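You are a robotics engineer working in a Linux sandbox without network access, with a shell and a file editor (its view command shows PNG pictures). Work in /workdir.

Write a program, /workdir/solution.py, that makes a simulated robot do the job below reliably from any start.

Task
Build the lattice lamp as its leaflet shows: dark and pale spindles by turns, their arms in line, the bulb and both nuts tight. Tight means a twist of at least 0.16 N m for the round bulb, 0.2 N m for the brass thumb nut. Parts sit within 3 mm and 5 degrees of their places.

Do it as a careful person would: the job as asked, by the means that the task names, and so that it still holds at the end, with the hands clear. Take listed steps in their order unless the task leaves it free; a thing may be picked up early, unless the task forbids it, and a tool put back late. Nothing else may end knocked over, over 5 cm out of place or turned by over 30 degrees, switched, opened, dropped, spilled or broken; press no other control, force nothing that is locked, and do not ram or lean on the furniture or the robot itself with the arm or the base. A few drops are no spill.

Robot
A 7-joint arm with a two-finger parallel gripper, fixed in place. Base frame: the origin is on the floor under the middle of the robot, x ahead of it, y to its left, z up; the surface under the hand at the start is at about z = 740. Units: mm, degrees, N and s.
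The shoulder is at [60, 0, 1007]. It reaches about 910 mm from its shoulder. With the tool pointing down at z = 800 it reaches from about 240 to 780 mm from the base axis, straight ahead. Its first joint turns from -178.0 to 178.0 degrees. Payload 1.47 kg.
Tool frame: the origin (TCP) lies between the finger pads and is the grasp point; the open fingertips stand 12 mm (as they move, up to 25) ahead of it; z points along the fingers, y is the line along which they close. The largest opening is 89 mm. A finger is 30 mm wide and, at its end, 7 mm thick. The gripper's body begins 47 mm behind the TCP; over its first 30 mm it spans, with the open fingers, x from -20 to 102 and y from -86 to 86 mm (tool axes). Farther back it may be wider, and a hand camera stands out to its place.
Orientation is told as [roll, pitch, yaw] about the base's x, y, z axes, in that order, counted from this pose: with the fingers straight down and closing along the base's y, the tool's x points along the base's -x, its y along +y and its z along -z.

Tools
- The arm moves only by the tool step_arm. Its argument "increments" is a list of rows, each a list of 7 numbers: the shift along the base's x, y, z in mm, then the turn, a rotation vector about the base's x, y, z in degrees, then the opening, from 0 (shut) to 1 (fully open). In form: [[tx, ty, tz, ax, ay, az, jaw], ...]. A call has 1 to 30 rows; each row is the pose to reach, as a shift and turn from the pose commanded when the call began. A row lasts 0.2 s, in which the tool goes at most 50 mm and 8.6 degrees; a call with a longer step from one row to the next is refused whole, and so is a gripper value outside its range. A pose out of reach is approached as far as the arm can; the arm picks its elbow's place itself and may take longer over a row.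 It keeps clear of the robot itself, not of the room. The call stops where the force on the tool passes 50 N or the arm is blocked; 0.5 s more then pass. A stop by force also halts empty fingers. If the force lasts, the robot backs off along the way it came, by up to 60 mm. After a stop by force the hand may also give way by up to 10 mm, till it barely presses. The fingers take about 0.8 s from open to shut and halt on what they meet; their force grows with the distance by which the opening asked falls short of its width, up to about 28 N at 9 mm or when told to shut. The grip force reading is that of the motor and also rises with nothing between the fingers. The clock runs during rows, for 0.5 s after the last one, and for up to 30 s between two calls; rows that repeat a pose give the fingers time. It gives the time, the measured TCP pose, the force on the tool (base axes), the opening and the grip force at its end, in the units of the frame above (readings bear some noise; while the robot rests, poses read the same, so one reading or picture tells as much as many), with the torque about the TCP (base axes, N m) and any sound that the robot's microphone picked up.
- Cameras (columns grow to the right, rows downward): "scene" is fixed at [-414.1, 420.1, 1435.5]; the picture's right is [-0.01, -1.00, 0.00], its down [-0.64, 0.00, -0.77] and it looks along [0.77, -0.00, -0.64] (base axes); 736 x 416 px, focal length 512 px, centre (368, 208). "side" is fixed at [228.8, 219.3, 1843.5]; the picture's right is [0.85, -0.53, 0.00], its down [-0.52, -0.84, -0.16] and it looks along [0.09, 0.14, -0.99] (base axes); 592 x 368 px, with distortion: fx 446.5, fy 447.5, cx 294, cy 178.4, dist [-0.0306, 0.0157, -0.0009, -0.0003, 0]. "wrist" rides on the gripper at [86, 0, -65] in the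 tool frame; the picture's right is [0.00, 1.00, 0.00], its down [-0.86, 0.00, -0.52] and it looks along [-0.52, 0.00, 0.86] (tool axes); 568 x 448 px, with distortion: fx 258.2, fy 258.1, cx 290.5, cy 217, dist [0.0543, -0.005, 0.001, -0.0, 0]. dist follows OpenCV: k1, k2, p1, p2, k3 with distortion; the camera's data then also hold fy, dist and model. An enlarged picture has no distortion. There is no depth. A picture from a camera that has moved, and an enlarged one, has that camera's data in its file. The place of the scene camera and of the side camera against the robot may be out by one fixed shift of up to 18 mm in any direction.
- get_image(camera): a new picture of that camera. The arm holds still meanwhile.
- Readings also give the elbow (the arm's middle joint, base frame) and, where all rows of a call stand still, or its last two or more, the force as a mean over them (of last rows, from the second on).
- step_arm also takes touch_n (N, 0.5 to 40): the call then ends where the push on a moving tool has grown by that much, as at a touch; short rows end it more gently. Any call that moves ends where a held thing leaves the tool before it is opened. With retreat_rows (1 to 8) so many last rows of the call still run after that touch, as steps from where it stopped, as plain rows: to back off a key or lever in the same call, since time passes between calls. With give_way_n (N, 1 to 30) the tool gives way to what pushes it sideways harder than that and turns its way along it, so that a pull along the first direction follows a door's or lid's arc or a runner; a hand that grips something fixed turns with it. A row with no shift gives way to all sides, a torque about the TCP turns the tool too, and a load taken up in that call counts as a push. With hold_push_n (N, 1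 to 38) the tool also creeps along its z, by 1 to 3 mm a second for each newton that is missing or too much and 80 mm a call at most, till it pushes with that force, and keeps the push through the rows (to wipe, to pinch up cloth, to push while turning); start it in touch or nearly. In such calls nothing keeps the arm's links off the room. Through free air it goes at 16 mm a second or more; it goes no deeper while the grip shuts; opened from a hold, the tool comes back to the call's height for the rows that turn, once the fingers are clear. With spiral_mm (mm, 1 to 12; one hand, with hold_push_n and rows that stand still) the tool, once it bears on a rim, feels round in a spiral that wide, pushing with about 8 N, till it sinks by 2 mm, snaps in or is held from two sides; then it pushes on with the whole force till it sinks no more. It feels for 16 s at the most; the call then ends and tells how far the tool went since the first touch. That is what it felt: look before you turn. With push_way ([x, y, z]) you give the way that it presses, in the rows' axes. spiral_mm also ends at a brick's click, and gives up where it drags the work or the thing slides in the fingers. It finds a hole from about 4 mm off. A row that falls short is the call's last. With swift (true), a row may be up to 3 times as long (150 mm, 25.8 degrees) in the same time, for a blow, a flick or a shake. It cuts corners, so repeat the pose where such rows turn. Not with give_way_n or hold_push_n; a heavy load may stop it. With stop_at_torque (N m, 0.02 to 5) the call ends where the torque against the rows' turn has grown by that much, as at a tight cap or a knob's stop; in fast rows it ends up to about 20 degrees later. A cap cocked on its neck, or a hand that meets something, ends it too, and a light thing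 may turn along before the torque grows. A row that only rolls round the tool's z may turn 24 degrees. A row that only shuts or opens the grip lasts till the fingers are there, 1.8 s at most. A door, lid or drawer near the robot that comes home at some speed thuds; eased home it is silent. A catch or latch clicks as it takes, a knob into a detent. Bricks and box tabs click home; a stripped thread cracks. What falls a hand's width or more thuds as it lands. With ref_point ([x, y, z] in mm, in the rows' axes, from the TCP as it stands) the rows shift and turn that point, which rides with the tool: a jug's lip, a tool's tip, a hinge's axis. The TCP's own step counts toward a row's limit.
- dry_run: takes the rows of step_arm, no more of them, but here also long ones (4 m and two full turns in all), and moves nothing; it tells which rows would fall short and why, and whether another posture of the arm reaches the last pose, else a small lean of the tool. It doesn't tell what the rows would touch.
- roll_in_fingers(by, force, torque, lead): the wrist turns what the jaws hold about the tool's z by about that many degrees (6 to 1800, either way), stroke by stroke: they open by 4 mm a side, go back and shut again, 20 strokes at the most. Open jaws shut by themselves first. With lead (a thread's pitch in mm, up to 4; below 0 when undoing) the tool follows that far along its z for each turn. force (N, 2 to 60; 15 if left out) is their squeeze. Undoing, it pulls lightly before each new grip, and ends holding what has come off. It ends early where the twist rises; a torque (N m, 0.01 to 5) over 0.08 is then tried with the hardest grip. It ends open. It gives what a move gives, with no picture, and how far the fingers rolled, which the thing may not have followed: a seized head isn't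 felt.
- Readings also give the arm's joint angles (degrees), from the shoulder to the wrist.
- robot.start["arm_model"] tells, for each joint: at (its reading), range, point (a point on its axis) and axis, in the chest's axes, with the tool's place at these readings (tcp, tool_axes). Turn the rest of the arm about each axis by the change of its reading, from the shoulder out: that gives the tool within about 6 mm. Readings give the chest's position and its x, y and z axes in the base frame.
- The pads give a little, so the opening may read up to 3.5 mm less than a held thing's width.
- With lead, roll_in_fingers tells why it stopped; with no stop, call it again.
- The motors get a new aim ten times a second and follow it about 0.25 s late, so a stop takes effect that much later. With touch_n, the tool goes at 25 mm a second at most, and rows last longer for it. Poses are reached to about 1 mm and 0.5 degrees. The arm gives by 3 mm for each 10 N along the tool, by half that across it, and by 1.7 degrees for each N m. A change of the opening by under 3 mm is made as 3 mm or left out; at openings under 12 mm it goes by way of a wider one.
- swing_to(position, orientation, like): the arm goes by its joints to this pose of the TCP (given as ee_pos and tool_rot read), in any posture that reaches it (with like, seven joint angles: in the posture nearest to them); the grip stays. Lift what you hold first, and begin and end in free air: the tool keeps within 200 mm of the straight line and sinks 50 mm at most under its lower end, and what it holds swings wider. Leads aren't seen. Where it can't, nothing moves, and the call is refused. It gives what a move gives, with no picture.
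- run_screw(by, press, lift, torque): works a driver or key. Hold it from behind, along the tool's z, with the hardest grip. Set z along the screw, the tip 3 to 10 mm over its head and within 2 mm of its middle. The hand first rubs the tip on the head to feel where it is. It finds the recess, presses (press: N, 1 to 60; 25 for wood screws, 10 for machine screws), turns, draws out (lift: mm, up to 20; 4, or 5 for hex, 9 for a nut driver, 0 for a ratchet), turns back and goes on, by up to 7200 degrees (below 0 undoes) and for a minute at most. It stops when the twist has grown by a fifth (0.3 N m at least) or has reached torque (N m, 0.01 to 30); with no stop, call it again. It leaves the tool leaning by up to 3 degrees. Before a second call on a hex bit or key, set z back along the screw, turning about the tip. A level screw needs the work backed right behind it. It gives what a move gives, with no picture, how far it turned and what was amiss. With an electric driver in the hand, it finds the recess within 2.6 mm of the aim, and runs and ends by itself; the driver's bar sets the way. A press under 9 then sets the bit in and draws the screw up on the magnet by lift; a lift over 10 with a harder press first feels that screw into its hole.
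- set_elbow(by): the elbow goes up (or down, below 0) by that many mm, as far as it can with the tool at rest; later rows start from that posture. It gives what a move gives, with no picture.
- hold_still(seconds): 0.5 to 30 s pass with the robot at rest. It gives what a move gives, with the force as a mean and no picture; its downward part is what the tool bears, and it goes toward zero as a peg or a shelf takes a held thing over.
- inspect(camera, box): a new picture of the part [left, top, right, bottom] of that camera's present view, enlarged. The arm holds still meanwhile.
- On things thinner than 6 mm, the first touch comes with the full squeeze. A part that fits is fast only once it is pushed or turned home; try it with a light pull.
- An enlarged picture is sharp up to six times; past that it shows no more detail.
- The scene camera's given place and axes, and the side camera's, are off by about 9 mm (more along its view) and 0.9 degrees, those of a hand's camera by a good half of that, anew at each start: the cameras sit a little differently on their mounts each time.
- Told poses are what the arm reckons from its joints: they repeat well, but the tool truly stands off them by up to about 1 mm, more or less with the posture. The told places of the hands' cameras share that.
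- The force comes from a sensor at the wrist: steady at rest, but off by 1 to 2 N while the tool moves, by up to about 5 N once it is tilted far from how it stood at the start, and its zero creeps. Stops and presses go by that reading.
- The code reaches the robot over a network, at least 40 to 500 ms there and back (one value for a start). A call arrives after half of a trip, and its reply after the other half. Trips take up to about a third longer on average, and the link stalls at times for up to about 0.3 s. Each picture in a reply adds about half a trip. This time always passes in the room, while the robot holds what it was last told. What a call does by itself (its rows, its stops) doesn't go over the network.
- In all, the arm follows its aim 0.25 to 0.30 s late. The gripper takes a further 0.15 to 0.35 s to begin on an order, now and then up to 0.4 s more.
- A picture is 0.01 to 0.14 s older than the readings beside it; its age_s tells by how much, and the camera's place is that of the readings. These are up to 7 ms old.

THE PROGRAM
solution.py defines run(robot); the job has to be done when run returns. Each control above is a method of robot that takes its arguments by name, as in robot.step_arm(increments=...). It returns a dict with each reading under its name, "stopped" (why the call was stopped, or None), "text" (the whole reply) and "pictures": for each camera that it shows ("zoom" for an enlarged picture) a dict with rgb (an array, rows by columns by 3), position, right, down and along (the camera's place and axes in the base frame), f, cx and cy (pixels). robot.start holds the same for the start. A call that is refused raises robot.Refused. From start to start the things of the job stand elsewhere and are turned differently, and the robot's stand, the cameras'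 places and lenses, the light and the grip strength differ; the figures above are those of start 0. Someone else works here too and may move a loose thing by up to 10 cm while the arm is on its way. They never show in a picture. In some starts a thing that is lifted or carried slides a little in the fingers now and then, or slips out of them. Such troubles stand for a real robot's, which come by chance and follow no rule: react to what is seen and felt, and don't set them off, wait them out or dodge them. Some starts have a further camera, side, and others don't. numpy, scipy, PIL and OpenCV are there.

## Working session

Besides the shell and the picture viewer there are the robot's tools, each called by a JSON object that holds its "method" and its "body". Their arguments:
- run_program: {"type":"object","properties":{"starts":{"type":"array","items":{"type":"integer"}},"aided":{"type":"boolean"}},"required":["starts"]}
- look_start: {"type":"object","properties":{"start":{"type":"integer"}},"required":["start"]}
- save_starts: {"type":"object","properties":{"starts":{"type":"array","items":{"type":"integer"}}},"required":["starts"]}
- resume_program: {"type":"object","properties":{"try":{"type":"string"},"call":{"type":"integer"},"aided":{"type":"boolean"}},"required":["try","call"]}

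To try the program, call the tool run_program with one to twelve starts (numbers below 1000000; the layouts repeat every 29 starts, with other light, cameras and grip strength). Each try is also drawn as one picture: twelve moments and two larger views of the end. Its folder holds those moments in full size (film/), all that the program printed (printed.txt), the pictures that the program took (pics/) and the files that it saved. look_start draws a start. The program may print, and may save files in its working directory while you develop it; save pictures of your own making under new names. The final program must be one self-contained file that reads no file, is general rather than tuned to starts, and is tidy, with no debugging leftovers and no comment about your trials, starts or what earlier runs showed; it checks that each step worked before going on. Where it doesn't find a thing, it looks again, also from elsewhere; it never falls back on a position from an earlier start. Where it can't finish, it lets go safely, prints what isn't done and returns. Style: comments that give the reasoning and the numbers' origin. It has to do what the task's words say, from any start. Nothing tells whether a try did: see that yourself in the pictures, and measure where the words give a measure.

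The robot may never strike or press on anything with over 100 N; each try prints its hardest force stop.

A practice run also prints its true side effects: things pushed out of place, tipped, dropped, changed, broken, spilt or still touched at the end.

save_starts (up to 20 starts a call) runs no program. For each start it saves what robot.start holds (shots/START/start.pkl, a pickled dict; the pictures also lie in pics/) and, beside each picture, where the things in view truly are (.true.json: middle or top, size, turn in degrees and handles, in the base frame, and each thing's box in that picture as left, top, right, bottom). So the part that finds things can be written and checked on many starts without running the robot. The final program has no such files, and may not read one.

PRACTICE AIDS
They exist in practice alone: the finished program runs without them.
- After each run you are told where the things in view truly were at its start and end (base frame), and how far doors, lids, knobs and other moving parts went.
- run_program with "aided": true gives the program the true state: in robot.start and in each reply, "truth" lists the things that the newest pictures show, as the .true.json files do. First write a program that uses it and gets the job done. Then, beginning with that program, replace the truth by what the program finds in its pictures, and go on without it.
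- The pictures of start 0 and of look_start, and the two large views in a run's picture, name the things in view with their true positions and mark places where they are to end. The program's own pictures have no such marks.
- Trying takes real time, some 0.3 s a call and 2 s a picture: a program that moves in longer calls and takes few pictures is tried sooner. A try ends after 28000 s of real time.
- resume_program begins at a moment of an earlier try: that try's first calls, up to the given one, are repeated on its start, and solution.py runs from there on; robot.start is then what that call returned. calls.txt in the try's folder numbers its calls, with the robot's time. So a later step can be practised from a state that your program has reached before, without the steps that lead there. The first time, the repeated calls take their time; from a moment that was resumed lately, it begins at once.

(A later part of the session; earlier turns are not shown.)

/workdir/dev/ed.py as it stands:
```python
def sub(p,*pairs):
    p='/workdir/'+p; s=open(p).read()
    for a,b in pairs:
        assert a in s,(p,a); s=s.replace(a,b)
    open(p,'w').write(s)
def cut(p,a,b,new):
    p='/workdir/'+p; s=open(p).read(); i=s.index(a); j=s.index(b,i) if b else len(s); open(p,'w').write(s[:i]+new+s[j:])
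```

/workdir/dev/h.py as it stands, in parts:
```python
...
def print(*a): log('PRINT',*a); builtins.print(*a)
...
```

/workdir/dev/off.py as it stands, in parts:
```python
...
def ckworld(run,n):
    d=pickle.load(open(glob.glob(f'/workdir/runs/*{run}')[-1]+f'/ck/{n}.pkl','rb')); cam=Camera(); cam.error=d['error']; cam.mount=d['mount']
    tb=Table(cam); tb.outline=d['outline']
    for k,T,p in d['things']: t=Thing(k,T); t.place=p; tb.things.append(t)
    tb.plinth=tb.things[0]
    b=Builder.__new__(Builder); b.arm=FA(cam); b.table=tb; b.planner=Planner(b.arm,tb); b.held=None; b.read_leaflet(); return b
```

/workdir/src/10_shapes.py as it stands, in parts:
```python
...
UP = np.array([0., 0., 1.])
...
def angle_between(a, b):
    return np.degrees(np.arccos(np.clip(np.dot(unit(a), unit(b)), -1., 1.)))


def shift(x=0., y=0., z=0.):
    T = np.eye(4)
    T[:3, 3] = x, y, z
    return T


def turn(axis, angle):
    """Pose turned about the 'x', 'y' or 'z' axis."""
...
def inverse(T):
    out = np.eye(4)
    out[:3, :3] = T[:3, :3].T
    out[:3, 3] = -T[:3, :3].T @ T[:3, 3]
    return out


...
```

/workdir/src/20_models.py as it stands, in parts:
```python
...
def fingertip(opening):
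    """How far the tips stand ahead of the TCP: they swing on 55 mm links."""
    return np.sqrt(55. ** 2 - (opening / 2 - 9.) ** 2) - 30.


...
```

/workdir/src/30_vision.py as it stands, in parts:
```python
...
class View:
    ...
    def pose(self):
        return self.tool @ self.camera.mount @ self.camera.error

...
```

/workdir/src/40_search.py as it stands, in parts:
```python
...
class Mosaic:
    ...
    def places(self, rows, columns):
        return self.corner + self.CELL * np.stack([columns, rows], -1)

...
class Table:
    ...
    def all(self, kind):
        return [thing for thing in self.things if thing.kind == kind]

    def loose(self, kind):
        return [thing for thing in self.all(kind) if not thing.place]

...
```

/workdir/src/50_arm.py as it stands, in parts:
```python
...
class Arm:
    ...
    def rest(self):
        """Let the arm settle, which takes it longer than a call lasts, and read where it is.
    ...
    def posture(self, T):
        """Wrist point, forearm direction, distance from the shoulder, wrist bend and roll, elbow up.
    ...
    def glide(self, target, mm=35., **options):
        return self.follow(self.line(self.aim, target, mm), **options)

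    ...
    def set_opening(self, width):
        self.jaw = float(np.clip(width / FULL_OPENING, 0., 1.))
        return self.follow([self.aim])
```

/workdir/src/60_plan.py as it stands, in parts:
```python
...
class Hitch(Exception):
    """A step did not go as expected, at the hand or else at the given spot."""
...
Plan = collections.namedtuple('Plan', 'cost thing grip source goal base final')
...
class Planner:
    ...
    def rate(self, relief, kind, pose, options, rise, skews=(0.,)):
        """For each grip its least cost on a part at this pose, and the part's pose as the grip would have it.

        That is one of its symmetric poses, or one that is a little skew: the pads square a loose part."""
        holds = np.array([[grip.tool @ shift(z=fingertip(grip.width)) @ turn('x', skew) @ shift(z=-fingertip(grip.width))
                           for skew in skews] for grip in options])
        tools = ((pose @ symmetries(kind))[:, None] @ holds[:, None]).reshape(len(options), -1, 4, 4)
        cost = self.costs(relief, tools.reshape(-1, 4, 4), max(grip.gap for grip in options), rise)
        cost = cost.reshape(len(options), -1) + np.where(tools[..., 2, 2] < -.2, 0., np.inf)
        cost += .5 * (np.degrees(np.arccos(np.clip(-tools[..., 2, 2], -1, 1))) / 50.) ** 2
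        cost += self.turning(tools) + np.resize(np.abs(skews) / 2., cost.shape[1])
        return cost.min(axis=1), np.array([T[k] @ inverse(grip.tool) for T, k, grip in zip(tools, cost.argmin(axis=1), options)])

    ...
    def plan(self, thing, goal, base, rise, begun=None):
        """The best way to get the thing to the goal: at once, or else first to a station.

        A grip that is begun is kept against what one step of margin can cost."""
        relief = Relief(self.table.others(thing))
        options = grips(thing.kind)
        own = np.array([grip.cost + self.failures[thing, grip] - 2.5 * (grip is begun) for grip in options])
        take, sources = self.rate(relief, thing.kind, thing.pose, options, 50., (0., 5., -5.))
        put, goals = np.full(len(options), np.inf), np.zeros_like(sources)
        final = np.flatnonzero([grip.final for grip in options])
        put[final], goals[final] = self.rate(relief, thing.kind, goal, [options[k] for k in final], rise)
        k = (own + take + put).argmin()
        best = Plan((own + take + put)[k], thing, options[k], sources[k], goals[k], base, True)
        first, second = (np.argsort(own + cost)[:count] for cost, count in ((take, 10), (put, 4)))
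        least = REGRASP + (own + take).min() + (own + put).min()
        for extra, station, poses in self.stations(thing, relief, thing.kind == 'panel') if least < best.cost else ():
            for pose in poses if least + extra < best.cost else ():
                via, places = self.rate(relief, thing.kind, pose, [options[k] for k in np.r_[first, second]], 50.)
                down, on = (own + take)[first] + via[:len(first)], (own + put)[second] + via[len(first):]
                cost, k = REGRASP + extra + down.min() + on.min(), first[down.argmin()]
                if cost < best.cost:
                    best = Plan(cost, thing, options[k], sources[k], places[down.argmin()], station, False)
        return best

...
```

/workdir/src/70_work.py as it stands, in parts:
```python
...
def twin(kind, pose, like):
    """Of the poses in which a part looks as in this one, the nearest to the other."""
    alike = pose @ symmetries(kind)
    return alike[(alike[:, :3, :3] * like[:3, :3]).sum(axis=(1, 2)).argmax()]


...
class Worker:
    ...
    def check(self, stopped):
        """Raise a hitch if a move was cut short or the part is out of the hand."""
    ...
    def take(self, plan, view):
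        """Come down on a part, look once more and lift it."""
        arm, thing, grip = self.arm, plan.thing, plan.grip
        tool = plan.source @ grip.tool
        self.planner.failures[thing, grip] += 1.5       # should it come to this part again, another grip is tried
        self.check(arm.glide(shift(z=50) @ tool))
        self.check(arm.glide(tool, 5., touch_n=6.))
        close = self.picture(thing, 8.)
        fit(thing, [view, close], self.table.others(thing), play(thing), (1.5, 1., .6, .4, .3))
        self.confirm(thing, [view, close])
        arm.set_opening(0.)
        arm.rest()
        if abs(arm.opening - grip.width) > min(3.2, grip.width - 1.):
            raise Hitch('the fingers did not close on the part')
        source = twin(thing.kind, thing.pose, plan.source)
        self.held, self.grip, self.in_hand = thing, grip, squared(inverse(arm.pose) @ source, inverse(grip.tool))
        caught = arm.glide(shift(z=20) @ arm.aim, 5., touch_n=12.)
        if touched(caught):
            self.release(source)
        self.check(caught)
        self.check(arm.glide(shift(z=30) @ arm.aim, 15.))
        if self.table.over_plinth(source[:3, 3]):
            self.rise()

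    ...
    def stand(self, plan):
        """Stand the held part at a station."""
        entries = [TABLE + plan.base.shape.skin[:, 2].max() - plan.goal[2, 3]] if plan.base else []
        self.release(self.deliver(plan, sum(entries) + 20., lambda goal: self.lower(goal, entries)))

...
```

{"method": "run_program", "body": {"starts": [25,26,27,28,60]}}

```text
start 25: the program ran to its end; ended at 1921 s after 889 calls; force stops 0; side effects: none; picture: runs/040_start25/film.png
truly, at the start (base frame, mm): weighted lamp plinth middle [543.0, 191.0, 845.0], turned -44.0 degrees; dark spindle middle [301.0, 597.0, 780.0], turned -163.0 degrees; dark spindle middle [370.0, 484.0, 791.0], turned -40.0 degrees; dark spindle middle [457.0, 545.0, 780.0], turned 161.0 degrees; dark spindle middle [477.0, 491.0, 780.0], turned 125.0 degrees; dark spindle middle [525.0, 464.0, 780.0], turned -58.0 degrees; pale spindle middle [637.0, -11.0, 780.0], turned -74.0 degrees; pale spindle middle [716.0, 6.0, 791.0], turned -45.0 degrees; pale spindle middle [750.0, -28.0, 791.0], turned -45.0 degrees; pale spindle middle [783.0, -62.0, 791.0], turned -45.0 degrees; pale spindle middle [891.0, -75.0, 780.0], turned -61.0 degrees; bored post middle [424.0, 314.0, 771.0], turned 160.0 degrees; bored post middle [558.0, 415.0, 771.0], turned 37.0 degrees; bored post middle [238.0, 275.0, 771.0], turned -38.0 degrees; bored post middle [216.0, 433.0, 771.0], turned -113.0 degrees; middle rail middle [335.0, 114.0, 750.0], turned -54.0 degrees
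truly, at the end (base frame, mm): weighted lamp plinth middle [543.0, 191.0, 845.0], turned -44.0 degrees; dark spindle middle [488.0, 186.0, 895.0], turned 136.0 degrees; dark spindle middle [462.0, 210.0, 813.0], turned 136.0 degrees; dark spindle middle [539.0, 135.0, 895.0], turned 136.0 degrees; dark spindle middle [565.0, 110.0, 813.0], turned 136.0 degrees; dark spindle middle [514.0, 161.0, 813.0], turned -44.0 degrees; pale spindle middle [462.0, 210.0, 895.0], turned -44.0 degrees; pale spindle middle [539.0, 135.0, 813.0], turned 136.0 degrees; pale spindle middle [488.0, 186.0, 813.0], turned 136.0 degrees; pale spindle middle [566.0, 110.0, 895.0], turned -44.0 degrees; pale spindle middle [514.0, 160.0, 895.0], turned -44.0 degrees; bored post middle [439.0, 232.0, 895.0], turned 169.0 degrees; bored post middle [587.0, 89.0, 895.0], turned 30.0 degrees; bored post middle [588.0, 89.0, 813.0], turned 24.0 degrees; bored post middle [439.0, 232.0, 813.0], turned -141.0 degrees; middle rail middle [514.0, 160.0, 854.0], turned -44.0 degrees
top rail: the part is not where it was
undone []

start 26: the program ran to its end; ended at 2145 s after 961 calls; force stops 0; side effects: none; picture: runs/040_start26/film.png
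truly, at the start (base frame, mm): weighted lamp plinth middle [512.0, -83.0, 845.0], turned -173.0 degrees; dark spindle middle [596.0, 323.0, 780.0], turned 26.0 degrees; dark spindle middle [659.0, 192.0, 780.0], turned 126.0 degrees; dark spindle middle [565.0, 150.0, 791.0], turned -90.0 degrees; dark spindle middle [654.0, 135.0, 780.0], turned 168.0 degrees; dark spindle middle [565.0, 54.0, 791.0], turned -90.0 degrees; pale spindle middle [460.0, -366.0, 791.0], turned -86.0 degrees; pale spindle middle [385.0, -372.0, 780.0], turned -20.0 degrees; pale spindle middle [467.0, -462.0, 791.0], turned -86.0 degrees; pale spindle middle [470.0, -510.0, 791.0], turned -86.0 degrees; pale spindle middle [436.0, -625.0, 780.0], turned -11.0 degrees; bored post middle [473.0, 298.0, 751.0], turned -79.0 degrees; bored post middle [666.0, 242.0, 771.0], turned 146.0 degrees; bored post middle [490.0, 155.0, 751.0], turned -83.0 degrees; bored post middle [523.0, 312.0, 771.0], turned 169.0 degrees; middle rail middle [275.0, 147.0, 750.0], turned 85.0 degrees
truly, at the end (base frame, mm): weighted lamp plinth middle [511.0, -81.0, 845.0], turned -174.0 degrees; dark spindle middle [471.0, -43.0, 895.0], turned 5.0 degrees; dark spindle middle [435.0, -47.0, 813.0], turned 6.0 degrees; dark spindle middle [506.0, -39.0, 813.0], turned 6.0 degrees; dark spindle middle [542.0, -36.0, 895.0], turned -174.0 degrees; dark spindle middle [578.0, -32.0, 813.0], turned 6.0 degrees; pale spindle middle [470.0, -43.0, 813.0], turned -174.0 degrees; pale spindle middle [542.0, -36.0, 813.0], turned -174.0 degrees; pale spindle middle [435.0, -47.0, 895.0], turned -175.0 degrees; pale spindle middle [578.0, -32.0, 895.0], turned 6.0 degrees; pale spindle middle [506.0, -39.0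, 895.0], turned 5.0 degrees; bored post middle [404.0, -50.0, 895.0], turned 61.0 degrees; bored post middle [609.0, -28.0, 813.0], turned 105.0 degrees; bored post middle [609.0, -29.0, 895.0], turned 77.0 degrees; bored post middle [404.0, -50.0, 813.0], turned 89.0 degrees; middle rail middle [506.0, -40.0, 854.0], turned -174.0 degrees
lower right post: the looks do not agree
upper left post: the part is not seen to sit right
undone []

start 27: the program ran to its end; ended at 2072 s after 1000 calls; force stops 0; side effects: none; picture: runs/040_start27/film.png
truly, at the start (base frame, mm): weighted lamp plinth middle [528.0, 267.0, 845.0], turned 45.0 degrees; dark spindle middle [310.0, 622.0, 780.0], turned -22.0 degrees; dark spindle middle [401.0, 593.0, 780.0], turned -75.0 degrees; dark spindle middle [443.0, 544.0, 780.0], turned -22.0 degrees; dark spindle middle [444.0, 433.0, 791.0], turned -46.0 degrees; dark spindle middle [477.0, 399.0, 791.0], turned -46.0 degrees; pale spindle middle [650.0, 52.0, 791.0], turned -42.0 degrees; pale spindle middle [685.0, 20.0, 791.0], turned -42.0 degrees; pale spindle middle [721.0, -13.0, 791.0], turned -42.0 degrees; pale spindle middle [756.0, -45.0, 791.0], turned -42.0 degrees; pale spindle middle [791.0, -77.0, 791.0], turned -42.0 degrees; bored post middle [368.0, 283.0, 771.0], turned -84.0 degrees; bored post middle [504.0, 490.0, 771.0], turned -82.0 degrees; bored post middle [215.0, 542.0, 751.0], turned -130.0 degrees; bored post middle [294.0, 247.0, 771.0], turned -66.0 degrees; middle rail middle [167.0, 363.0, 750.0], turned -7.0 degrees
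truly, at the end (base frame, mm): weighted lamp plinth middle [528.0, 268.0, 845.0], turned 45.0 degrees; dark spindle middle [557.0, 238.0, 813.0], turned -135.0 degrees; dark spindle middle [506.0, 187.0, 813.0], turned 45.0 degrees; dark spindle middle [583.0, 263.0, 895.0], turned 45.0 degrees; dark spindle middle [609.0, 289.0, 813.0], turned 44.0 degrees; dark spindle middle [532.0, 213.0, 895.0], turned 45.0 degrees; pale spindle middle [609.0, 289.0, 895.0], turned 45.0 degrees; pale spindle middle [583.0, 263.0, 813.0], turned -135.0 degrees; pale spindle middle [532.0, 212.0, 813.0], turned 45.0 degrees; pale spindle middle [507.0, 187.0, 895.0], turned -136.0 degrees; pale spindle middle [558.0, 238.0, 895.0], turned 45.0 degrees; bored post middle [484.0, 165.0, 813.0], turned -87.0 degrees; bored post middle [484.0, 165.0, 895.0], turned -82.0 degrees; bored post middle [631.0, 310.0, 895.0], turned -179.0 degrees; bored post middle [631.0, 310.0, 813.0], turned -7.0 degrees; middle rail middle [558.0, 238.0, 854.0], turned -135.0 degrees
panel: no grip has room
panel: no grip has room
panel: no grip has room
panel: no grip has room
panel: no grip has room
panel: no grip has room
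panel: no grip has room
undone ['panel']

start 28: the program ran to its end; ended at 2274 s after 1065 calls; force stops 0; side effects: none; picture: runs/040_start28/film.png
truly, at the start (base frame, mm): weighted lamp plinth middle [541.0, 275.0, 845.0], turned -45.0 degrees; dark spindle middle [310.0, 675.0, 780.0], turned -14.0 degrees; dark spindle middle [388.0, 688.0, 780.0], turned 157.0 degrees; dark spindle middle [395.0, 526.0, 791.0], turned -43.0 degrees; dark spindle middle [462.0, 576.0, 780.0], turned 79.0 degrees; dark spindle middle [523.0, 507.0, 780.0], turned -36.0 degrees; pale spindle middle [661.0, 114.0, 791.0], turned -44.0 degrees; pale spindle middle [696.0, 81.0, 791.0], turned -44.0 degrees; pale spindle middle [731.0, 48.0, 791.0], turned -44.0 degrees; pale spindle middle [766.0, 15.0, 791.0], turned -44.0 degrees; pale spindle middle [833.0, -127.0, 780.0], turned 41.0 degrees; bored post middle [429.0, 614.0, 771.0], turned 84.0 degrees; bored post middle [606.0, 391.0, 771.0], turned -75.0 degrees; bored post middle [243.0, 588.0, 771.0], turned -51.0 degrees; bored post middle [185.0, 566.0, 771.0], turned -33.0 degrees; middle rail middle [375.0, 276.0, 750.0], turned 130.0 degrees
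truly, at the end (base frame, mm): weighted lamp plinth middle [541.0, 275.0, 845.0], turned -45.0 degrees; dark spindle middle [536.0, 220.0, 895.0], turned -45.0 degrees; dark spindle middle [486.0, 271.0, 895.0], turned 135.0 degrees; dark spindle middle [562.0, 194.0, 813.0], turned 135.0 degrees; dark spindle middle [511.0, 245.0, 813.0], turned 134.0 degrees; dark spindle middle [460.0, 296.0, 813.0], turned 135.0 degrees; pale spindle middle [561.0, 194.0, 895.0], turned -45.0 degrees; pale spindle middle [536.0, 219.0, 813.0], turned 135.0 degrees; pale spindle middle [485.0, 271.0, 813.0], turned 135.0 degrees; pale spindle middle [460.0, 296.0, 895.0], turned 134.0 degrees; pale spindle middle [511.0, 245.0, 895.0], turned -45.0 degrees; bored post middle [583.0, 172.0, 895.0], turned 83.0 degrees; bored post middle [439.0, 318.0, 895.0], turned -75.0 degrees; bored post middle [438.0, 319.0, 813.0], turned -81.0 degrees; bored post middle [583.0, 171.0, 813.0], turned -108.0 degrees; middle rail middle [511.0, 245.0, 854.0], turned 135.0 degrees
right nut: the part is not where it was
undone []

start 60: the program ran to its end; ended at 1851 s after 889 calls; force stops 0; side effects: none; picture: runs/040_start60/film.png
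truly, at the start (base frame, mm): weighted lamp plinth middle [496.0, -54.0, 845.0], turned 0.0 degrees; dark spindle middle [438.0, 397.0, 780.0], turned -164.0 degrees; dark spindle middle [549.0, 336.0, 791.0], turned -79.0 degrees; dark spindle middle [558.0, 289.0, 791.0], turned -79.0 degrees; dark spindle middle [567.0, 242.0, 791.0], turned -79.0 degrees; dark spindle middle [576.0, 195.0, 791.0], turned -79.0 degrees; pale spindle middle [415.0, -189.0, 780.0], turned -147.0 degrees; pale spindle middle [477.0, -301.0, 791.0], turned -98.0 degrees; pale spindle middle [471.0, -349.0, 791.0], turned -98.0 degrees; pale spindle middle [464.0, -396.0, 791.0], turned -98.0 degrees; pale spindle middle [370.0, -495.0, 780.0], turned 82.0 degrees; bored post middle [275.0, 147.0, 771.0], turned -111.0 degrees; bored post middle [643.0, 97.0, 771.0], turned 136.0 degrees; bored post middle [406.0, 269.0, 771.0], turned 18.0 degrees; bored post middle [670.0, 332.0, 771.0], turned 90.0 degrees; middle rail middle [321.0, 244.0, 750.0], turned -90.0 degrees
truly, at the end (base frame, mm): weighted lamp plinth middle [496.0, -54.0, 845.0], turned 0.0 degrees; dark spindle middle [532.0, -97.0, 895.0], turned -180.0 degrees; dark spindle middle [568.0, -97.0, 813.0], turned 0.0 degrees; dark spindle middle [424.0, -97.0, 813.0], turned -180.0 degrees; dark spindle middle [496.0, -97.0, 813.0], turned 180.0 degrees; dark spindle middle [460.0, -97.0, 895.0], turned 0.0 degrees; pale spindle middle [460.0, -97.0, 813.0], turned -180.0 degrees; pale spindle middle [496.0, -97.0, 895.0], turned -180.0 degrees; pale spindle middle [532.0, -96.0, 813.0], turned 0.0 degrees; pale spindle middle [424.0, -97.0, 895.0], turned -179.0 degrees; pale spindle middle [568.0, -96.0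, 895.0], turned 0.0 degrees; bored post middle [599.0, -97.0, 813.0], turned -13.0 degrees; bored post middle [393.0, -97.0, 895.0], turned 143.0 degrees; bored post middle [393.0, -97.0, 813.0], turned 33.0 degrees; bored post middle [599.0, -96.0, 895.0], turned 90.0 degrees; middle rail middle [496.0, -97.0, 854.0], turned 0.0 degrees
right nut: the fingers did not close on the part
undone []
```

```bash
cd /workdir; L=runs/040_start27/log.txt; n=$(grep -n "BUILD panel" $L | head -1 | cut -d: -f1); sed -n "$n,\$p" $L | grep -v "^  #" | cut -c1-220 | head -30; grep "  + panel\|  + leaflet\|  + plinth" $L; ls runs/040_start27/film
```

```text
CHECKPOINT 737 BUILD panel t 1600.7
confirm panel 0.77/974 [784.0, 158.7, 752.5, 3.1, -0.0, 114.1]
PRINT panel: no grip has room
CHECKPOINT 749 RECOVER panel t 1635.8
TRUTH []
recognise 0s missing {} gone []
  rejected []
arms 0.9() 0.4() -1.8() 0.4() -0.1() -0.1() -0.1() 0.1() -0.1() 0.5()
CHECKPOINT 790 BUILD panel t 1701.6
confirm panel 0.73/971 [783.8, 159.0, 752.1, 3.1, -0.2, 114.1]
PRINT panel: no grip has room
CHECKPOINT 804 RECOVER panel t 1739.4
TRUTH []
recognise 0s missing {} gone []
  rejected []
arms 0.5() 0.1() -1.8() 0.5() 0.6() -0.1() -0.2() 0.2() -0.2() 0.3()
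CHECKPOINT 843 BUILD panel t 1803.3
confirm panel 0.76/974 [783.9, 158.9, 752.1, 3.1, -0.1, 114.1]
PRINT panel: no grip has room
CHECKPOINT 857 RECOVER panel t 1842.6
TRUTH []
recognise 0s missing {} gone []
  rejected []
CHECKPOINT 880 BUILD panel t 1878.0
confirm panel 0.72/973 [783.8, 159.0, 752.0, 3.1, -0.1, 114.1]
PRINT panel: no grip has room
CHECKPOINT 893 RECOVER panel t 1900.0
TRUTH []
recognise 0s missing {} gone []
  rejected []
  + leaflet 0.22/0.70 [743.0, 340.0, 740.3, -0.0, 0.0, -47.2] 
  + panel 0.13/0.65 [787.0, 160.0, 754.4, 1.3, 0.1, 114.0] 
00_0s.png
01_36s.png
02_118s.png
03_167s.png
04_323s.png
05_452s.png
06_693s.png
07_951s.png
08_1203s.png
09_1468s.png
10_1821s.png
11_2072s.png
```

View /workdir/runs/040_start27/film.png

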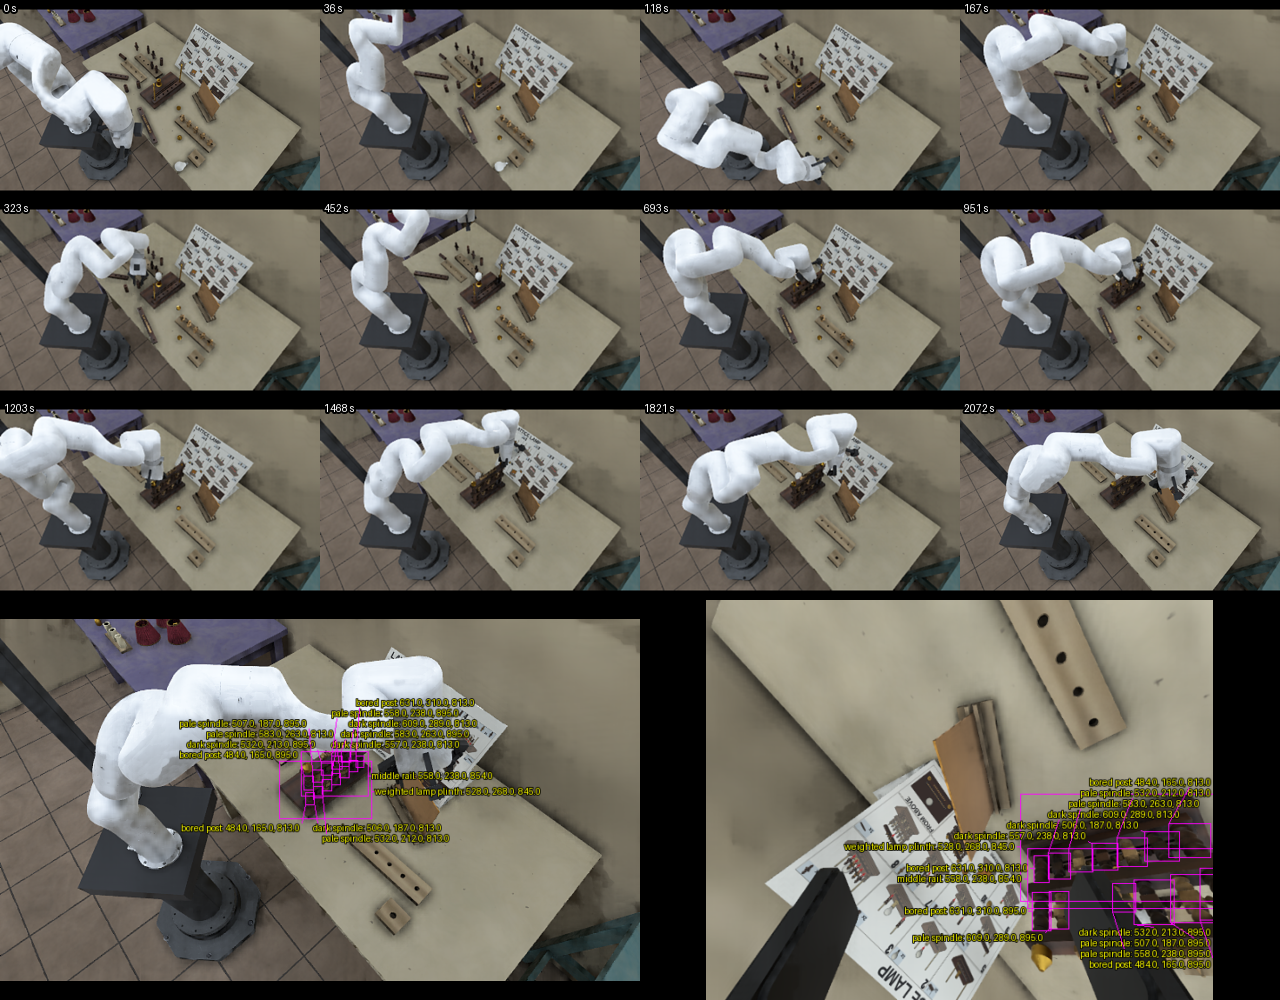

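```bash
cd /workdir && cat dev/off.py; cat dev/t12.py | head -30; sed -n 1,25p src/45_grips.py; sed -n 68,112p src/45_grips.py
```

```text
exec(open('/workdir/dev/dv.py').read())
class FA(Arm):
    def __init__(s,cam): s.shoulder=np.array([60,0,1007.]); s.joints=np.zeros(7); s.pose=hand_pose((400,100,1080),90); s.camera=cam; s.opening=40.
def world(s):
    cam=Camera(); th,ol,cam.error,cam.table_tone=pickle.load(open(f'/workdir/dev/world{s}.pkl','rb'))
    tb=Table(cam); tb.things=[Thing(*x) for x in th]; tb.plinth=tb.things[0]; tb.outline=ol
    b=Builder.__new__(Builder); b.arm=FA(cam); b.table=tb; b.planner=Planner(b.arm,tb); b.held=None; b.read_leaflet(); return b
def prebuild(b,upto='panel'):
    for p in b.places:
        if p.name==upto: return p
        L=b.table.loose(p.kind)
        if not L: L=[Thing(p.kind,np.eye(4))]; b.table.things+=L
        L[0].pose=b.goal(p)[1]; L[0].place=p.name
def ckworld(run,n):
    d=pickle.load(open(glob.glob(f'/workdir/runs/*{run}')[-1]+f'/ck/{n}.pkl','rb')); cam=Camera(); cam.error=d['error']; cam.mount=d['mount']
    tb=Table(cam); tb.outline=d['outline']
    for k,T,p in d['things']: t=Thing(k,T); t.place=p; tb.things.append(t)
    tb.plinth=tb.things[0]
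    b=Builder.__new__(Builder); b.arm=FA(cam); b.table=tb; b.planner=Planner(b.arm,tb); b.held=None; b.read_leaflet(); return b
exec(open('/workdir/dev/off.py').read())
for s in STARTS:
    b=world(s); pl=prebuild(b); t=b.table.all('panel')[0]; sh=b.arm.shoulder
    def pol(T): 
        v=T[:3,3]-sh; return f'r{np.hypot(*v[:2]):.0f} az{bearing(v):.0f} rel{(bearing(T[:3,0])-bearing(v)+90)%180-90:.0f}'
    base,goal=b.goal(pl); relief=Relief(b.table.others(t)); G=grips('panel')
    take,_=b.planner.rate(relief,'panel',t.pose,G,50.); put,_=b.planner.rate(relief,'panel',goal@pl.before,G,b.hover(pl))
    k=np.argmin(take+put+[g.cost for g in G])
    print(s,'panel',pol(t.pose),f'lean {t.lean:.1f} z {t.pose[2,3]-740:.1f}','slot',pol(goal),'n',len(G),np.isfinite(take).sum(),np.isfinite(put).sum(),np.isfinite(take+put).sum(),'best',G[k].tool[:3,3].round(),G[k].tilt,f'{take[k]:.1f} {put[k]:.1f}')


# ---------------------------------------------------------------------------
# Ways to hold the parts, and the room that the hand needs.
# ---------------------------------------------------------------------------
def hand_pose(place, heading, tilt=0.):
    """Tool pose with the camera's side toward the heading; a positive tilt lowers that side."""
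    return shift(*place) @ turn('z', heading) @ turn('y', tilt) @ turn('x', 180.)


class Grip:
    """The tool's pose in a part's frame.

    The point lies on the pads, 'depth' behind the tips and 'aside' toward the camera.  A final grip
    is one that the part may be built in with; the others only serve to stand it up within reach."""

    def __init__(self, point, width, depth, tilt, heading=0., aside=0., cost=0., final=True, skew=0.):
        self.tool = (shift(*point) @ turn('x', skew) @ hand_pose((0, 0, 0), heading, tilt)
                     @ shift(-aside, 0., depth - fingertip(width)))
        self.point, self.width, self.tilt, self.final = point, width, tilt, final
        self.gap = width + (10. if width > 6 else 4.)       # the opening before and after; the panel has little room
        self.cost = cost + (tilt / 40.) ** 2 * .5 + abs(aside) / 16.


@functools.lru_cache(None)


@functools.lru_cache(None)
def hand_points(opening):
    """Points on the fingers, and on the rest of the hand up to the wrist, in the tool's frame."""
    wrist = Lathe([(50, -295), (50, -185)])
    return tuple(thinned(np.vstack([apply(solid.at, solid.skin(step)) for solid in solids]), .8 * step)
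                 for solids, step in ((finger_boxes(opening), 4.5), (HAND_BODY + [wrist], 8.)))


class Relief:
    """The height of whatever stands on the table, widened by a few margins.

    Nothing is taken to be hollow underneath, so a pose that is clear can be left straight up."""
    CELL = 1.25
    MARGINS = (2., 4., 8., 15.)

    def __init__(self, things):
        P = np.vstack([apply(thing.pose, thing.shape.skin) for thing in things])
        self.corner = P[:, :2].min(axis=0) - 30.
        cells = ((P[:, :2] - self.corner) / self.CELL).astype(int)
        heights = np.zeros(cells.max(axis=0) + 24, np.int16)
        np.maximum.at(heights, tuple(cells.T), np.round(10 * (P[:, 2] - TABLE)).astype(np.int16))
        self.maps = [cv2.dilate(heights, cv2.getStructuringElement(cv2.MORPH_ELLIPSE, (2 * round(m / self.CELL) + 1,) * 2))
                     for m in self.MARGINS]

    def room(self, poses, points):
        """For each pose, the widest margin that the points keep; 0 where they touch."""
        poses = np.asarray(poses, np.float32)
        room = np.zeros(len(poses))
        for first in range(0, len(poses), 200):
            T = poses[first:first + 200]
            x, y, z = (T[:, :3, :3] @ points.T.astype(np.float32) + T[:, :3, 3:]).transpose(1, 0, 2)
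            rows, columns = (np.clip((v - np.float32(c)) / self.CELL, 0, n - 1).astype(np.int32)
                             for v, c, n in zip((x, y), self.corner, self.maps[0].shape))
            cells = rows * self.maps[0].shape[1] + columns
            for margin, heights in zip(self.MARGINS, self.maps):
                over = (z - heights.ravel()[cells] / np.float32(10)).min(axis=1) - TABLE
                room[first:first + 200][over > margin / 2] = margin
        return room

    def crowding(self, poses, points):
        """A cost for each pose that grows as its margin shrinks."""
        room = self.room(poses, points)
        return np.where(room > 0, 6. / np.maximum(room, 1.) - .4, np.inf)
```

```bash
cd /workdir && cat > /tmp/e2.py <<'EOF'
exec(open('dev/ed.py').read())
sub('src/45_grips.py',
('''        self.gap = width + (10. if width > 6 else 4.)       # the opening before and after; the panel has little room
''','''        self.gap = width + (4. if final and width < 6 else 10.)     # the opening before and after; the slot leaves little room
'''))
sub('src/60_plan.py',
('''        take, sources = self.rate(relief, thing.kind, thing.pose, options, 50., (0., 5., -5.))
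''','''        # A panel far out is only reached by a hand that leans across it and tips it with its stand; then it is held inexactly.
        skews = (0., 5., -5.) + (10., -10., 15., -15., 20., -20.) * (thing.kind == 'panel')
        take, sources = self.rate(relief, thing.kind, thing.pose, options, 50., skews)
        tipped = np.abs(sources[:, :3, 2] @ thing.pose[:3, 2]) < np.cos(np.radians(7.))
'''),
('''        k = (own + take + put).argmin()
        best = Plan((own + take + put)[k], thing,''','''        direct = np.where(tipped, np.inf, own + take + put)
        k = direct.argmin()
        best = Plan(direct[k], thing,'''))
sub('src/70_work.py',
('''        arm.set_opening(0.)
        arm.rest()
        if abs(arm.opening - grip.width) > min(3.2, grip.width - 1.):
            raise Hitch('the fingers did not close on the part')
        source = twin(thing.kind, thing.pose, plan.source)
''','''        source = twin(thing.kind, thing.pose, plan.source)
        if thing.kind == 'panel' and not plan.final:
            # The pads turn it into their plane; the hand follows, so that its foot does not drag the stand.
            self.check(arm.glide(shift(*(source - plan.source)[:3, 3] @ tool[:3, 1] * tool[:3, 1]) @ tool, 3.))
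        arm.set_opening(0.)
        arm.rest()
        if abs(arm.opening - grip.width) > min(3.2, grip.width - 1.):
            raise Hitch('the fingers did not close on the part')
'''))
EOF
python3 /tmp/e2.py; cat > dev/t38.py <<'EOF'
exec(open('/workdir/dev/off.py').read())
import time
b=ckworld('040_start27',790); pl=b.places[-1]; t=b.table.loose('panel')[0]; P0=t.pose.copy(); st=b.table.all('stand')[0]; S0=st.pose.copy()
def rep():
    t0=time.time()
    try: p=b.plan(pl,[t]); T=p.source@p.grip.tool; return f'cost {p.cost:.1f} final {p.final} tilt {p.grip.tilt} x {p.grip.point[0]} skew {angle_between(p.source[:3,2],t.pose[:3,2]):.0f} lean {angle_between(p.source[:3,2],UP):.0f} tool {T[:3,3].round()} span {b.arm.posture(shift(z=50)@T)[2]:.0f} {time.time()-t0:.1f}s'
    except Hitch as h: return str(h)
print(rep())
for d in (20,40,60,80):
    t.pose=shift(d,0,0)@P0; st.pose=shift(d,0,0)@S0; print(d,rep())
t.pose=P0@turn('x',-6.2); st.pose=S0; print('other lean',rep())
EOF
python3 dev/t38.py
```

```text
cost 11.3 final False tilt 30 x 40 skew 9 lean 6 tool [768. 203. 902.] span 641 0.1s
20 cost 13.7 final False tilt 15 x 40 skew 14 lean 11 tool [788. 199. 903.] span 643 0.1s
40 cost 15.4 final False tilt -45 x 40 skew 11 lean 8 tool [838. 131. 900.] span 645 0.1s
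60 cost 17.8 final False tilt -45 x 40 skew 14 lean 11 tool [856. 130. 899.] span 643 0.1s
80 no grip has room
other lean cost 3.9 final True tilt 0 x 70 skew 5 lean 8 tool [745. 218. 914.] span 639 0.1s
```

```bash
cd /workdir && cat > /tmp/e3.py <<'EOF'
exec(open('dev/ed.py').read())
sub('src/60_plan.py',
('''        holds = np.array([[grip.tool @ shift(z=fingertip(grip.width)) @ turn('x', skew) @ shift(z=-fingertip(grip.width))
                           for skew in skews] for grip in options])
''','''        pivots = [shift(*grip.point) if kind == 'panel' else grip.tool @ shift(z=fingertip(grip.width)) for grip in options]
        holds = np.array([[pivot @ turn('x', skew) @ inverse(pivot) @ grip.tool for skew in skews]
                          for grip, pivot in zip(options, pivots)])
'''),
('''        # A panel far out is only reached by a hand that leans across it and tips it with its stand; then it is held inexactly.
''','''        # A panel far out is only reached by a hand that leans across it.  That tips its stand, so it is held inexactly.
'''),
('''        tipped = np.abs(sources[:, :3, 2] @ thing.pose[:3, 2]) < np.cos(np.radians(7.))
''','''        tipped = (thing.kind == 'panel') & (sources[:, 2, 2] < np.cos(np.radians(5.)))
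'''))
sub('src/70_work.py',
('''        if thing.kind == 'panel' and not plan.final:
            # The pads turn it into their plane; the hand follows, so that its foot does not drag the stand.
            self.check(arm.glide(shift(*(source - plan.source)[:3, 3] @ tool[:3, 1] * tool[:3, 1]) @ tool, 3.))
''','''        if thing.kind == 'panel' and abs(source[:3, 2] @ tool[:3, 1]) > .05:
            # The pads will turn it into their plane; the hand goes along, so that its foot does not drag the stand.
            source = shift(*(source - plan.source)[:3, 3]) @ plan.source
            self.check(arm.glide(source @ grip.tool, 3.))
'''))
EOF
python3 /tmp/e3.py; python3 dev/t38.py; for s in 26 28 60 25; do echo == $s; grep -v "^  #" runs/040_start$s/log.txt | grep -B9 -A14 "^PRINT [a-t]\|^PRINT upper" | grep -v "^TRUTH\|^  rej" | cut -c1-190; done | head -120
```

```text
cost 12.8 final False tilt 0 x 70 skew 15 lean 12 tool [759. 224. 914.] span 636 0.1s
20 cost 15.2 final False tilt 0 x 70 skew 20 lean 17 tool [778. 224. 914.] span 631 0.1s
40 cost 16.3 final False tilt 15 x 40 skew 20 lean 17 tool [810. 200. 903.] span 645 0.1s
60 no grip has room
80 no grip has room
other lean cost 7.7 final False tilt 45 x 0 skew 0 lean 3 tool [773. 164. 900.] span 645 0.1s
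== 26
plan lower right post cost 2.8 tilt 40 final True take [516.2, 315.4, 790.8, 180.0, 40.0, 165.0] put [407.8, -46.7, 834.0, 179.7, 40.0, 66.6] 0.2s
look 181 post 0.84/633 [3.2, 0.1, 2.0, 0.1, 0.1, -0.1] 
plan lower right post cost 0.1 tilt 40 final True take [525.0, 319.7, 792.8, -179.9, 39.9, 89.9] put [407.8, -46.7, 834.0, 179.7, 40.0, 66.6] 0.1s
look 185 post 0.88/655 [-1.3, -0.7, 0.4, 0.1, -0.2, -0.5] 
plan lower right post cost -0.1 tilt 40 final True take [518.6, 316.2, 793.3, 179.7, 40.0, 149.2] put [407.8, -46.7, 834.0, 179.7, 40.0, 66.6] 0.1s
look 189 post 0.86/659 [1.1, 0.3, -0.4, -0.0, 0.2, -0.2] 
plan lower right post cost 0.1 tilt 40 final True take [524.9, 319.3, 792.9, -179.9, 39.8, 89.2] put [407.8, -46.7, 834.0, 179.7, 40.0, 66.6] 0.1s
look 193 post 0.88/658 [-1.2, -0.2, 0.5, 0.0, -0.2, -0.3] 
plan lower right post cost -0.1 tilt 40 final True take [518.6, 316.4, 793.4, 179.7, 40.0, 148.6] put [407.8, -46.7, 834.0, 179.7, 40.0, 66.6] 0.1s
PRINT lower right post: the looks do not agree
CHECKPOINT 193 RECOVER lower right post t 405.6
recognise 0s missing {} gone []
CHECKPOINT 214 BUILD lower right post t 437.6
plan lower right post cost 2.6 tilt 40 final True take [518.6, 316.4, 793.4, 179.7, 40.0, 148.6] put [411.3, -52.8, 834.0, 179.9, 39.8, -8.2] 0.2s
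look 220 post 0.85/661 [1.0, -0.0, -0.5, -0.0, 0.2, -0.3] 
plan lower right post cost 0.1 tilt 40 final True take [524.8, 319.1, 792.9, -179.9, 39.9, 88.6] put [407.8, -46.7, 834.0, 179.7, 40.0, 66.6] 0.1s
look 224 post 0.87/659 [-1.0, 0.0, 0.4, 0.0, -0.2, -0.5] 
plan lower right post cost -0.1 tilt 40 final True take [518.6, 316.4, 793.3, 179.8, 40.0, 147.9] put [407.8, -46.7, 834.0, 179.7, 40.0, 66.6] 0.1s
look 228 post 0.84/660 [1.1, 0.0, -0.4, -0.0, 0.2, -0.2] 
plan lower right post cost -0.1 tilt 40 final True take [519.9, 316.5, 793.0, 179.9, 39.9, 147.7] put [407.8, -46.7, 834.0, 179.7, 40.0, 66.6] 0.1s
take 232 0.82/1204 [-0.8, 0.4, 0.6, 0.1, -0.1, -1.1]  w 23.9
in hand 240 0.73/365 0.73/365 0.73/364 0.74/364 0.73/365 [-0.0, -0.0, 0.0, -0.0, 0.0, 0.0]  
--
CHECKPOINT 438 BUILD upper left post t 812.6
plan upper left post cost 4.7 tilt -60 final True take [511.6, 159.4, 772.2, -180.0, 30.0, 7.1] put [612.1, -47.5, 919.4, 179.6, -59.9, 97.2] 0.1s
look 443 post 0.88/602 [1.2, -0.6, 1.4, -0.0, 0.1, 0.1] 
plan upper left post cost 2.2 tilt -60 final True take [512.8, 158.9, 773.5, -180.0, 30.1, 7.2] put [612.1, -47.5, 919.4, 179.6, -59.9, 97.2] 0.1s
take 447 0.89/994 [0.4, 0.2, 0.3, 0.0, -0.1, -0.0]  w 23.9
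in hand 455 0.91/499 0.91/499 0.94/501 0.90/498 0.91/499 [-0.0, 0.0, 0.0, -0.0, -0.0, -0.0]  
refit plinth 0.81/27 [-0.2, -0.3, -0.0, -0.0, 0.0, -0.0]
lowered [0.4, 0.5, 0.6] calls 5
judge 465 upper left post False 0.93/479 [0.2, 0.3, 3.6, -0.1, -0.0, -0.0] 
PRINT upper left post: the part is not seen to sit right
CHECKPOINT 465 RECOVER upper left post t 853.1
refit plinth 0.62/2752 [0.2, -0.1, 0.1, -0.0, -0.0, 0.0]
judge 483 upper left post True 0.65/762 [0.2, 0.7, 0.6, 0.1, -0.3, -0.0] 
recognise 0s missing {} gone []
CHECKPOINT 501 BUILD upper right post t 917.1
plan upper right post cost 5.0 tilt 60 final True take [450.2, 295.8, 772.4, -180.0, -30.0, 11.6] put [407.4, -72.3, 918.7, -179.6, 59.9, -82.8] 0.1s
look 508 post 0.81/514 [0.6, -2.2, -1.5, 0.0, -0.0, -0.2] 
plan upper right post cost 5.7 tilt 75 final True take [456.1, 294.6, 770.9, -180.0, -15.0, 11.4] put [407.9, -31.9, 913.3, 179.0, 75.1, 80.9] 0.1s
look 517 post 0.87/595 [0.6, 2.3, 2.6, -0.0, 0.1, -0.1] 
plan upper right post cost 2.8 tilt 75 final True take [456.8, 296.9, 773.5, -180.0, -14.9, 11.3] put [407.9, -31.9, 913.3, 179.0, 75.1, 80.9] 0.1s
take 521 0.82/1232 [0.2, 0.4, 0.9, 0.0, -0.0, 0.0]  w 23.9
in hand 529 0.86/378 0.86/378 0.86/379 0.86/383 0.86/378 [0.0, 0.0, 0.0, 0.0, -0.0, 0.0]  
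== 28
    TEXT fingers rolled: 360.0 | strokes: 3
    TEXT fingers rolled: 360.0 | strokes: 3
    TEXT fingers rolled: 360.0 | strokes: 3
    TEXT fingers rolled: 21.0 | strokes: 2 | stopped: the twist at the wrist rose to the torque asked for
refit plinth 0.69/2372 [0.5, -0.7, -0.0, -0.0, -0.0, -0.1]
judge 818 left nut True 0.84/320 [-0.2, 0.3, 0.4, -0.0, -0.0, 0.0] 
CHECKPOINT 818 BUILD right nut t 1631.1
plan right nut cost 0.7 tilt 0 final True take [557.6, 80.0, 767.4, 180.0, -0.0, 0.0] put [583.0, 171.6, 976.3, 179.9, -0.1, 14.6] 0.1s
look 823 nut 0.17/321 [-0.0, -1.4, -0.1, 0.0, -0.0, 0.0] 
PRINT right nut: the part is not where it was
CHECKPOINT 823 RECOVER right nut t 1645.2
refit plinth 0.73/2369 [-0.2, -0.2, 0.3, -0.0, 0.0, 0.0]
judge 841 right nut False 0.11/326 [-0.0, 0.0, 4.8, -0.0, 0.0, 0.0] 
recognise 1s missing {} gone []
+ nut 0.41/0.76 [539.1, 126.7, 740.4, -0.0, -0.0, 0.0] 
CHECKPOINT 862 BUILD right nut t 1716.0
plan right nut cost 7.9 tilt 30 final False take [537.1, 123.3, 772.3, -180.0, 30.0, -120.0] put [554.0, 70.0, 771.9, 180.0, 30.0, 0.0] 0.1s
look 867 nut 0.97/368 [-0.1, 1.1, -0.2, -0.0, 0.0, 0.0] 
plan right nut cost 5.2 tilt 30 final False take [537.1, 124.4, 772.0, 180.0, 30.0, -120.0] put [550.0, 66.0, 771.9, -180.0, 30.0, -90.0] 0.1s
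take 871 0.91/827 [-0.1, -0.6, 0.6, -0.0, 0.1, -0.1]  w 25.6
in hand 878 0.89/210 0.89/210 0.95/210 0.95/210 0.89/210 [0.0, -0.0, 0.0, 0.0, -0.0, 0.0]  
lowered [0.5, 0.1, 0.2] calls 3
== 60
    TEXT fingers rolled: 360.0 | strokes: 3
    TEXT fingers rolled: 10.0 | strokes: 2 | stopped: the twist at the wrist rose to the torque asked for
refit plinth 0.69/2130 [0.5, -0.2, -0.1, -0.0, -0.0, -0.2]
judge 684 left nut True 0.83/321 [-0.1, 0.3, 0.5, -0.0, -0.0, 0.0] 
CHECKPOINT 684 BUILD right nut t 1325.0
plan right nut cost 1.0 tilt 0 final True take [290.9, -241.8, 767.3, 180.0, 0.0, -90.0] put [599.3, -97.2, 975.6, -179.9, -0.0, -89.9] 0.0s
look 689 nut 0.98/325 [0.1, 0.4, 0.0, 0.0, 0.0, 0.0] 
plan right nut cost -1.5 tilt 0 final True take [291.0, -241.5, 767.4, 180.0, 0.0, -90.0] put [599.3, -97.2, 975.6, -179.9, -0.0, -89.9] 0.1s
take 693 0.51/741 [-0.0, -0.0, 0.0, 0.0, 0.0, -0.0]  w 0.0
PRINT right nut: the fingers did not close on the part
CHECKPOINT 695 RECOVER right nut t 1345.3
recognise 0s missing {} gone []
+ nut 0.51/0.73 [278.7, -303.4, 740.0, -0.0, -0.0, -0.0] 
CHECKPOINT 721 BUILD right nut t 1386.8
plan right nut cost 1.0 tilt 0 final True take [278.7, -303.4, 767.4, -180.0, -0.0, -75.0] put [599.3, -97.2, 975.6, -179.9, -0.1, -74.9] 0.0s
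look 725 nut 0.98/327 [-0.1, 0.1, -0.0, 0.0, 0.0, 0.0] 
plan right nut cost -1.5 tilt 0 final True take [278.6, -303.3, 767.3, 180.0, 0.0, -75.0] put [599.3, -97.2, 975.6, -179.9, -0.1, -74.9] 0.0s
take 729 0.96/740 [0.1, -0.1, 0.2, -0.0, -0.0, -0.0]  w 26.0
in hand 738 0.94/213 0.94/213 0.95/216 0.95/216 0.94/213 [-0.0, -0.0, 0.0, 0.0, 0.0, 0.0]  
refit plinth 0.80/26 [-0.1, 0.0, 0.0, -0.0, 0.0, 0.0]
lowered [-0.1, 0.2, 1.4] calls 3
    TEXT fingers rolled: 360.0 | strokes: 4
== 25
judge 600 upper spindle 3 True 0.67/704 [0.1, -0.3, -0.2, -0.1, -0.1, 0.3] 
judge 600 upper spindle 4 True 0.65/692 [-0.1, -0.6, -0.1, -0.1, -0.2, 0.9] 
judge 600 upper spindle 1 True 0.64/690 [0.3, -0.4, -0.1, -0.1, -0.1, -0.4] 
judge 600 upper spindle 5 True 0.65/657 [0.4, -0.5, -0.1, 0.1, 0.2, 0.5] 
judge 600 upper right post True 0.71/522 [-0.4, 0.5, 0.2, -0.1, 0.1, 0.0] 
judge 600 upper left post True 0.70/625 [-0.5, 0.4, 0.3, 0.0, -0.2, -0.0] 
CHECKPOINT 600 BUILD top rail t 1056.5
plan top rail cost 1.1 tilt 0 final True take [382.7, 165.8, 767.8, 180.0, -0.0, -44.2] put [514.4, 159.9, 952.4, 179.9, 0.0, -44.1] 0.2s
look 607 top rail 0.19/590 [2.7, 3.9, -0.0, 0.0, 0.0, -0.9] 
PRINT top rail: the part is not where it was
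CHECKPOINT 607 RECOVER top rail t 1076.6
refit plinth 0.64/2462 [-1.2, 0.9, 0.1, 0.0, -0.0, 0.0]
judge 625 upper spindle 2 True 0.62/761 [0.4, 0.2, -0.2, -0.2, -0.5, -0.0] 
judge 625 upper spindle 3 True 0.69/766 [0.2, -0.2, -0.1, 0.0, -0.1, 0.6] 
judge 625 upper spindle 4 True 0.62/769 [0.1, -0.4, -0.1, 0.1, -0.2, -0.0] 
judge 625 upper spindle 1 True 0.65/723 [0.5, -0.5, -0.0, -0.2, -0.1, -0.9] 
judge 625 upper spindle 5 True 0.66/732 [0.6, -0.6, -0.1, -0.2, -0.1, -0.7] 
judge 625 upper right post True 0.72/647 [-0.1, 0.5, 0.1, 0.0, -0.2, 0.0] 
judge 625 upper left post True 0.70/646 [-0.5, 0.1, 0.2, -0.3, 0.2, 0.0] 
judge 625 top rail False 0.17/3159 [-0.5, -0.2, -1.1, 2.5, -2.3, 0.2] 
recognise 1s missing {} gone []
+ top rail 0.27/0.60 [301.5, 223.8, 739.6, 0.0, -0.0, 134.3] 
```

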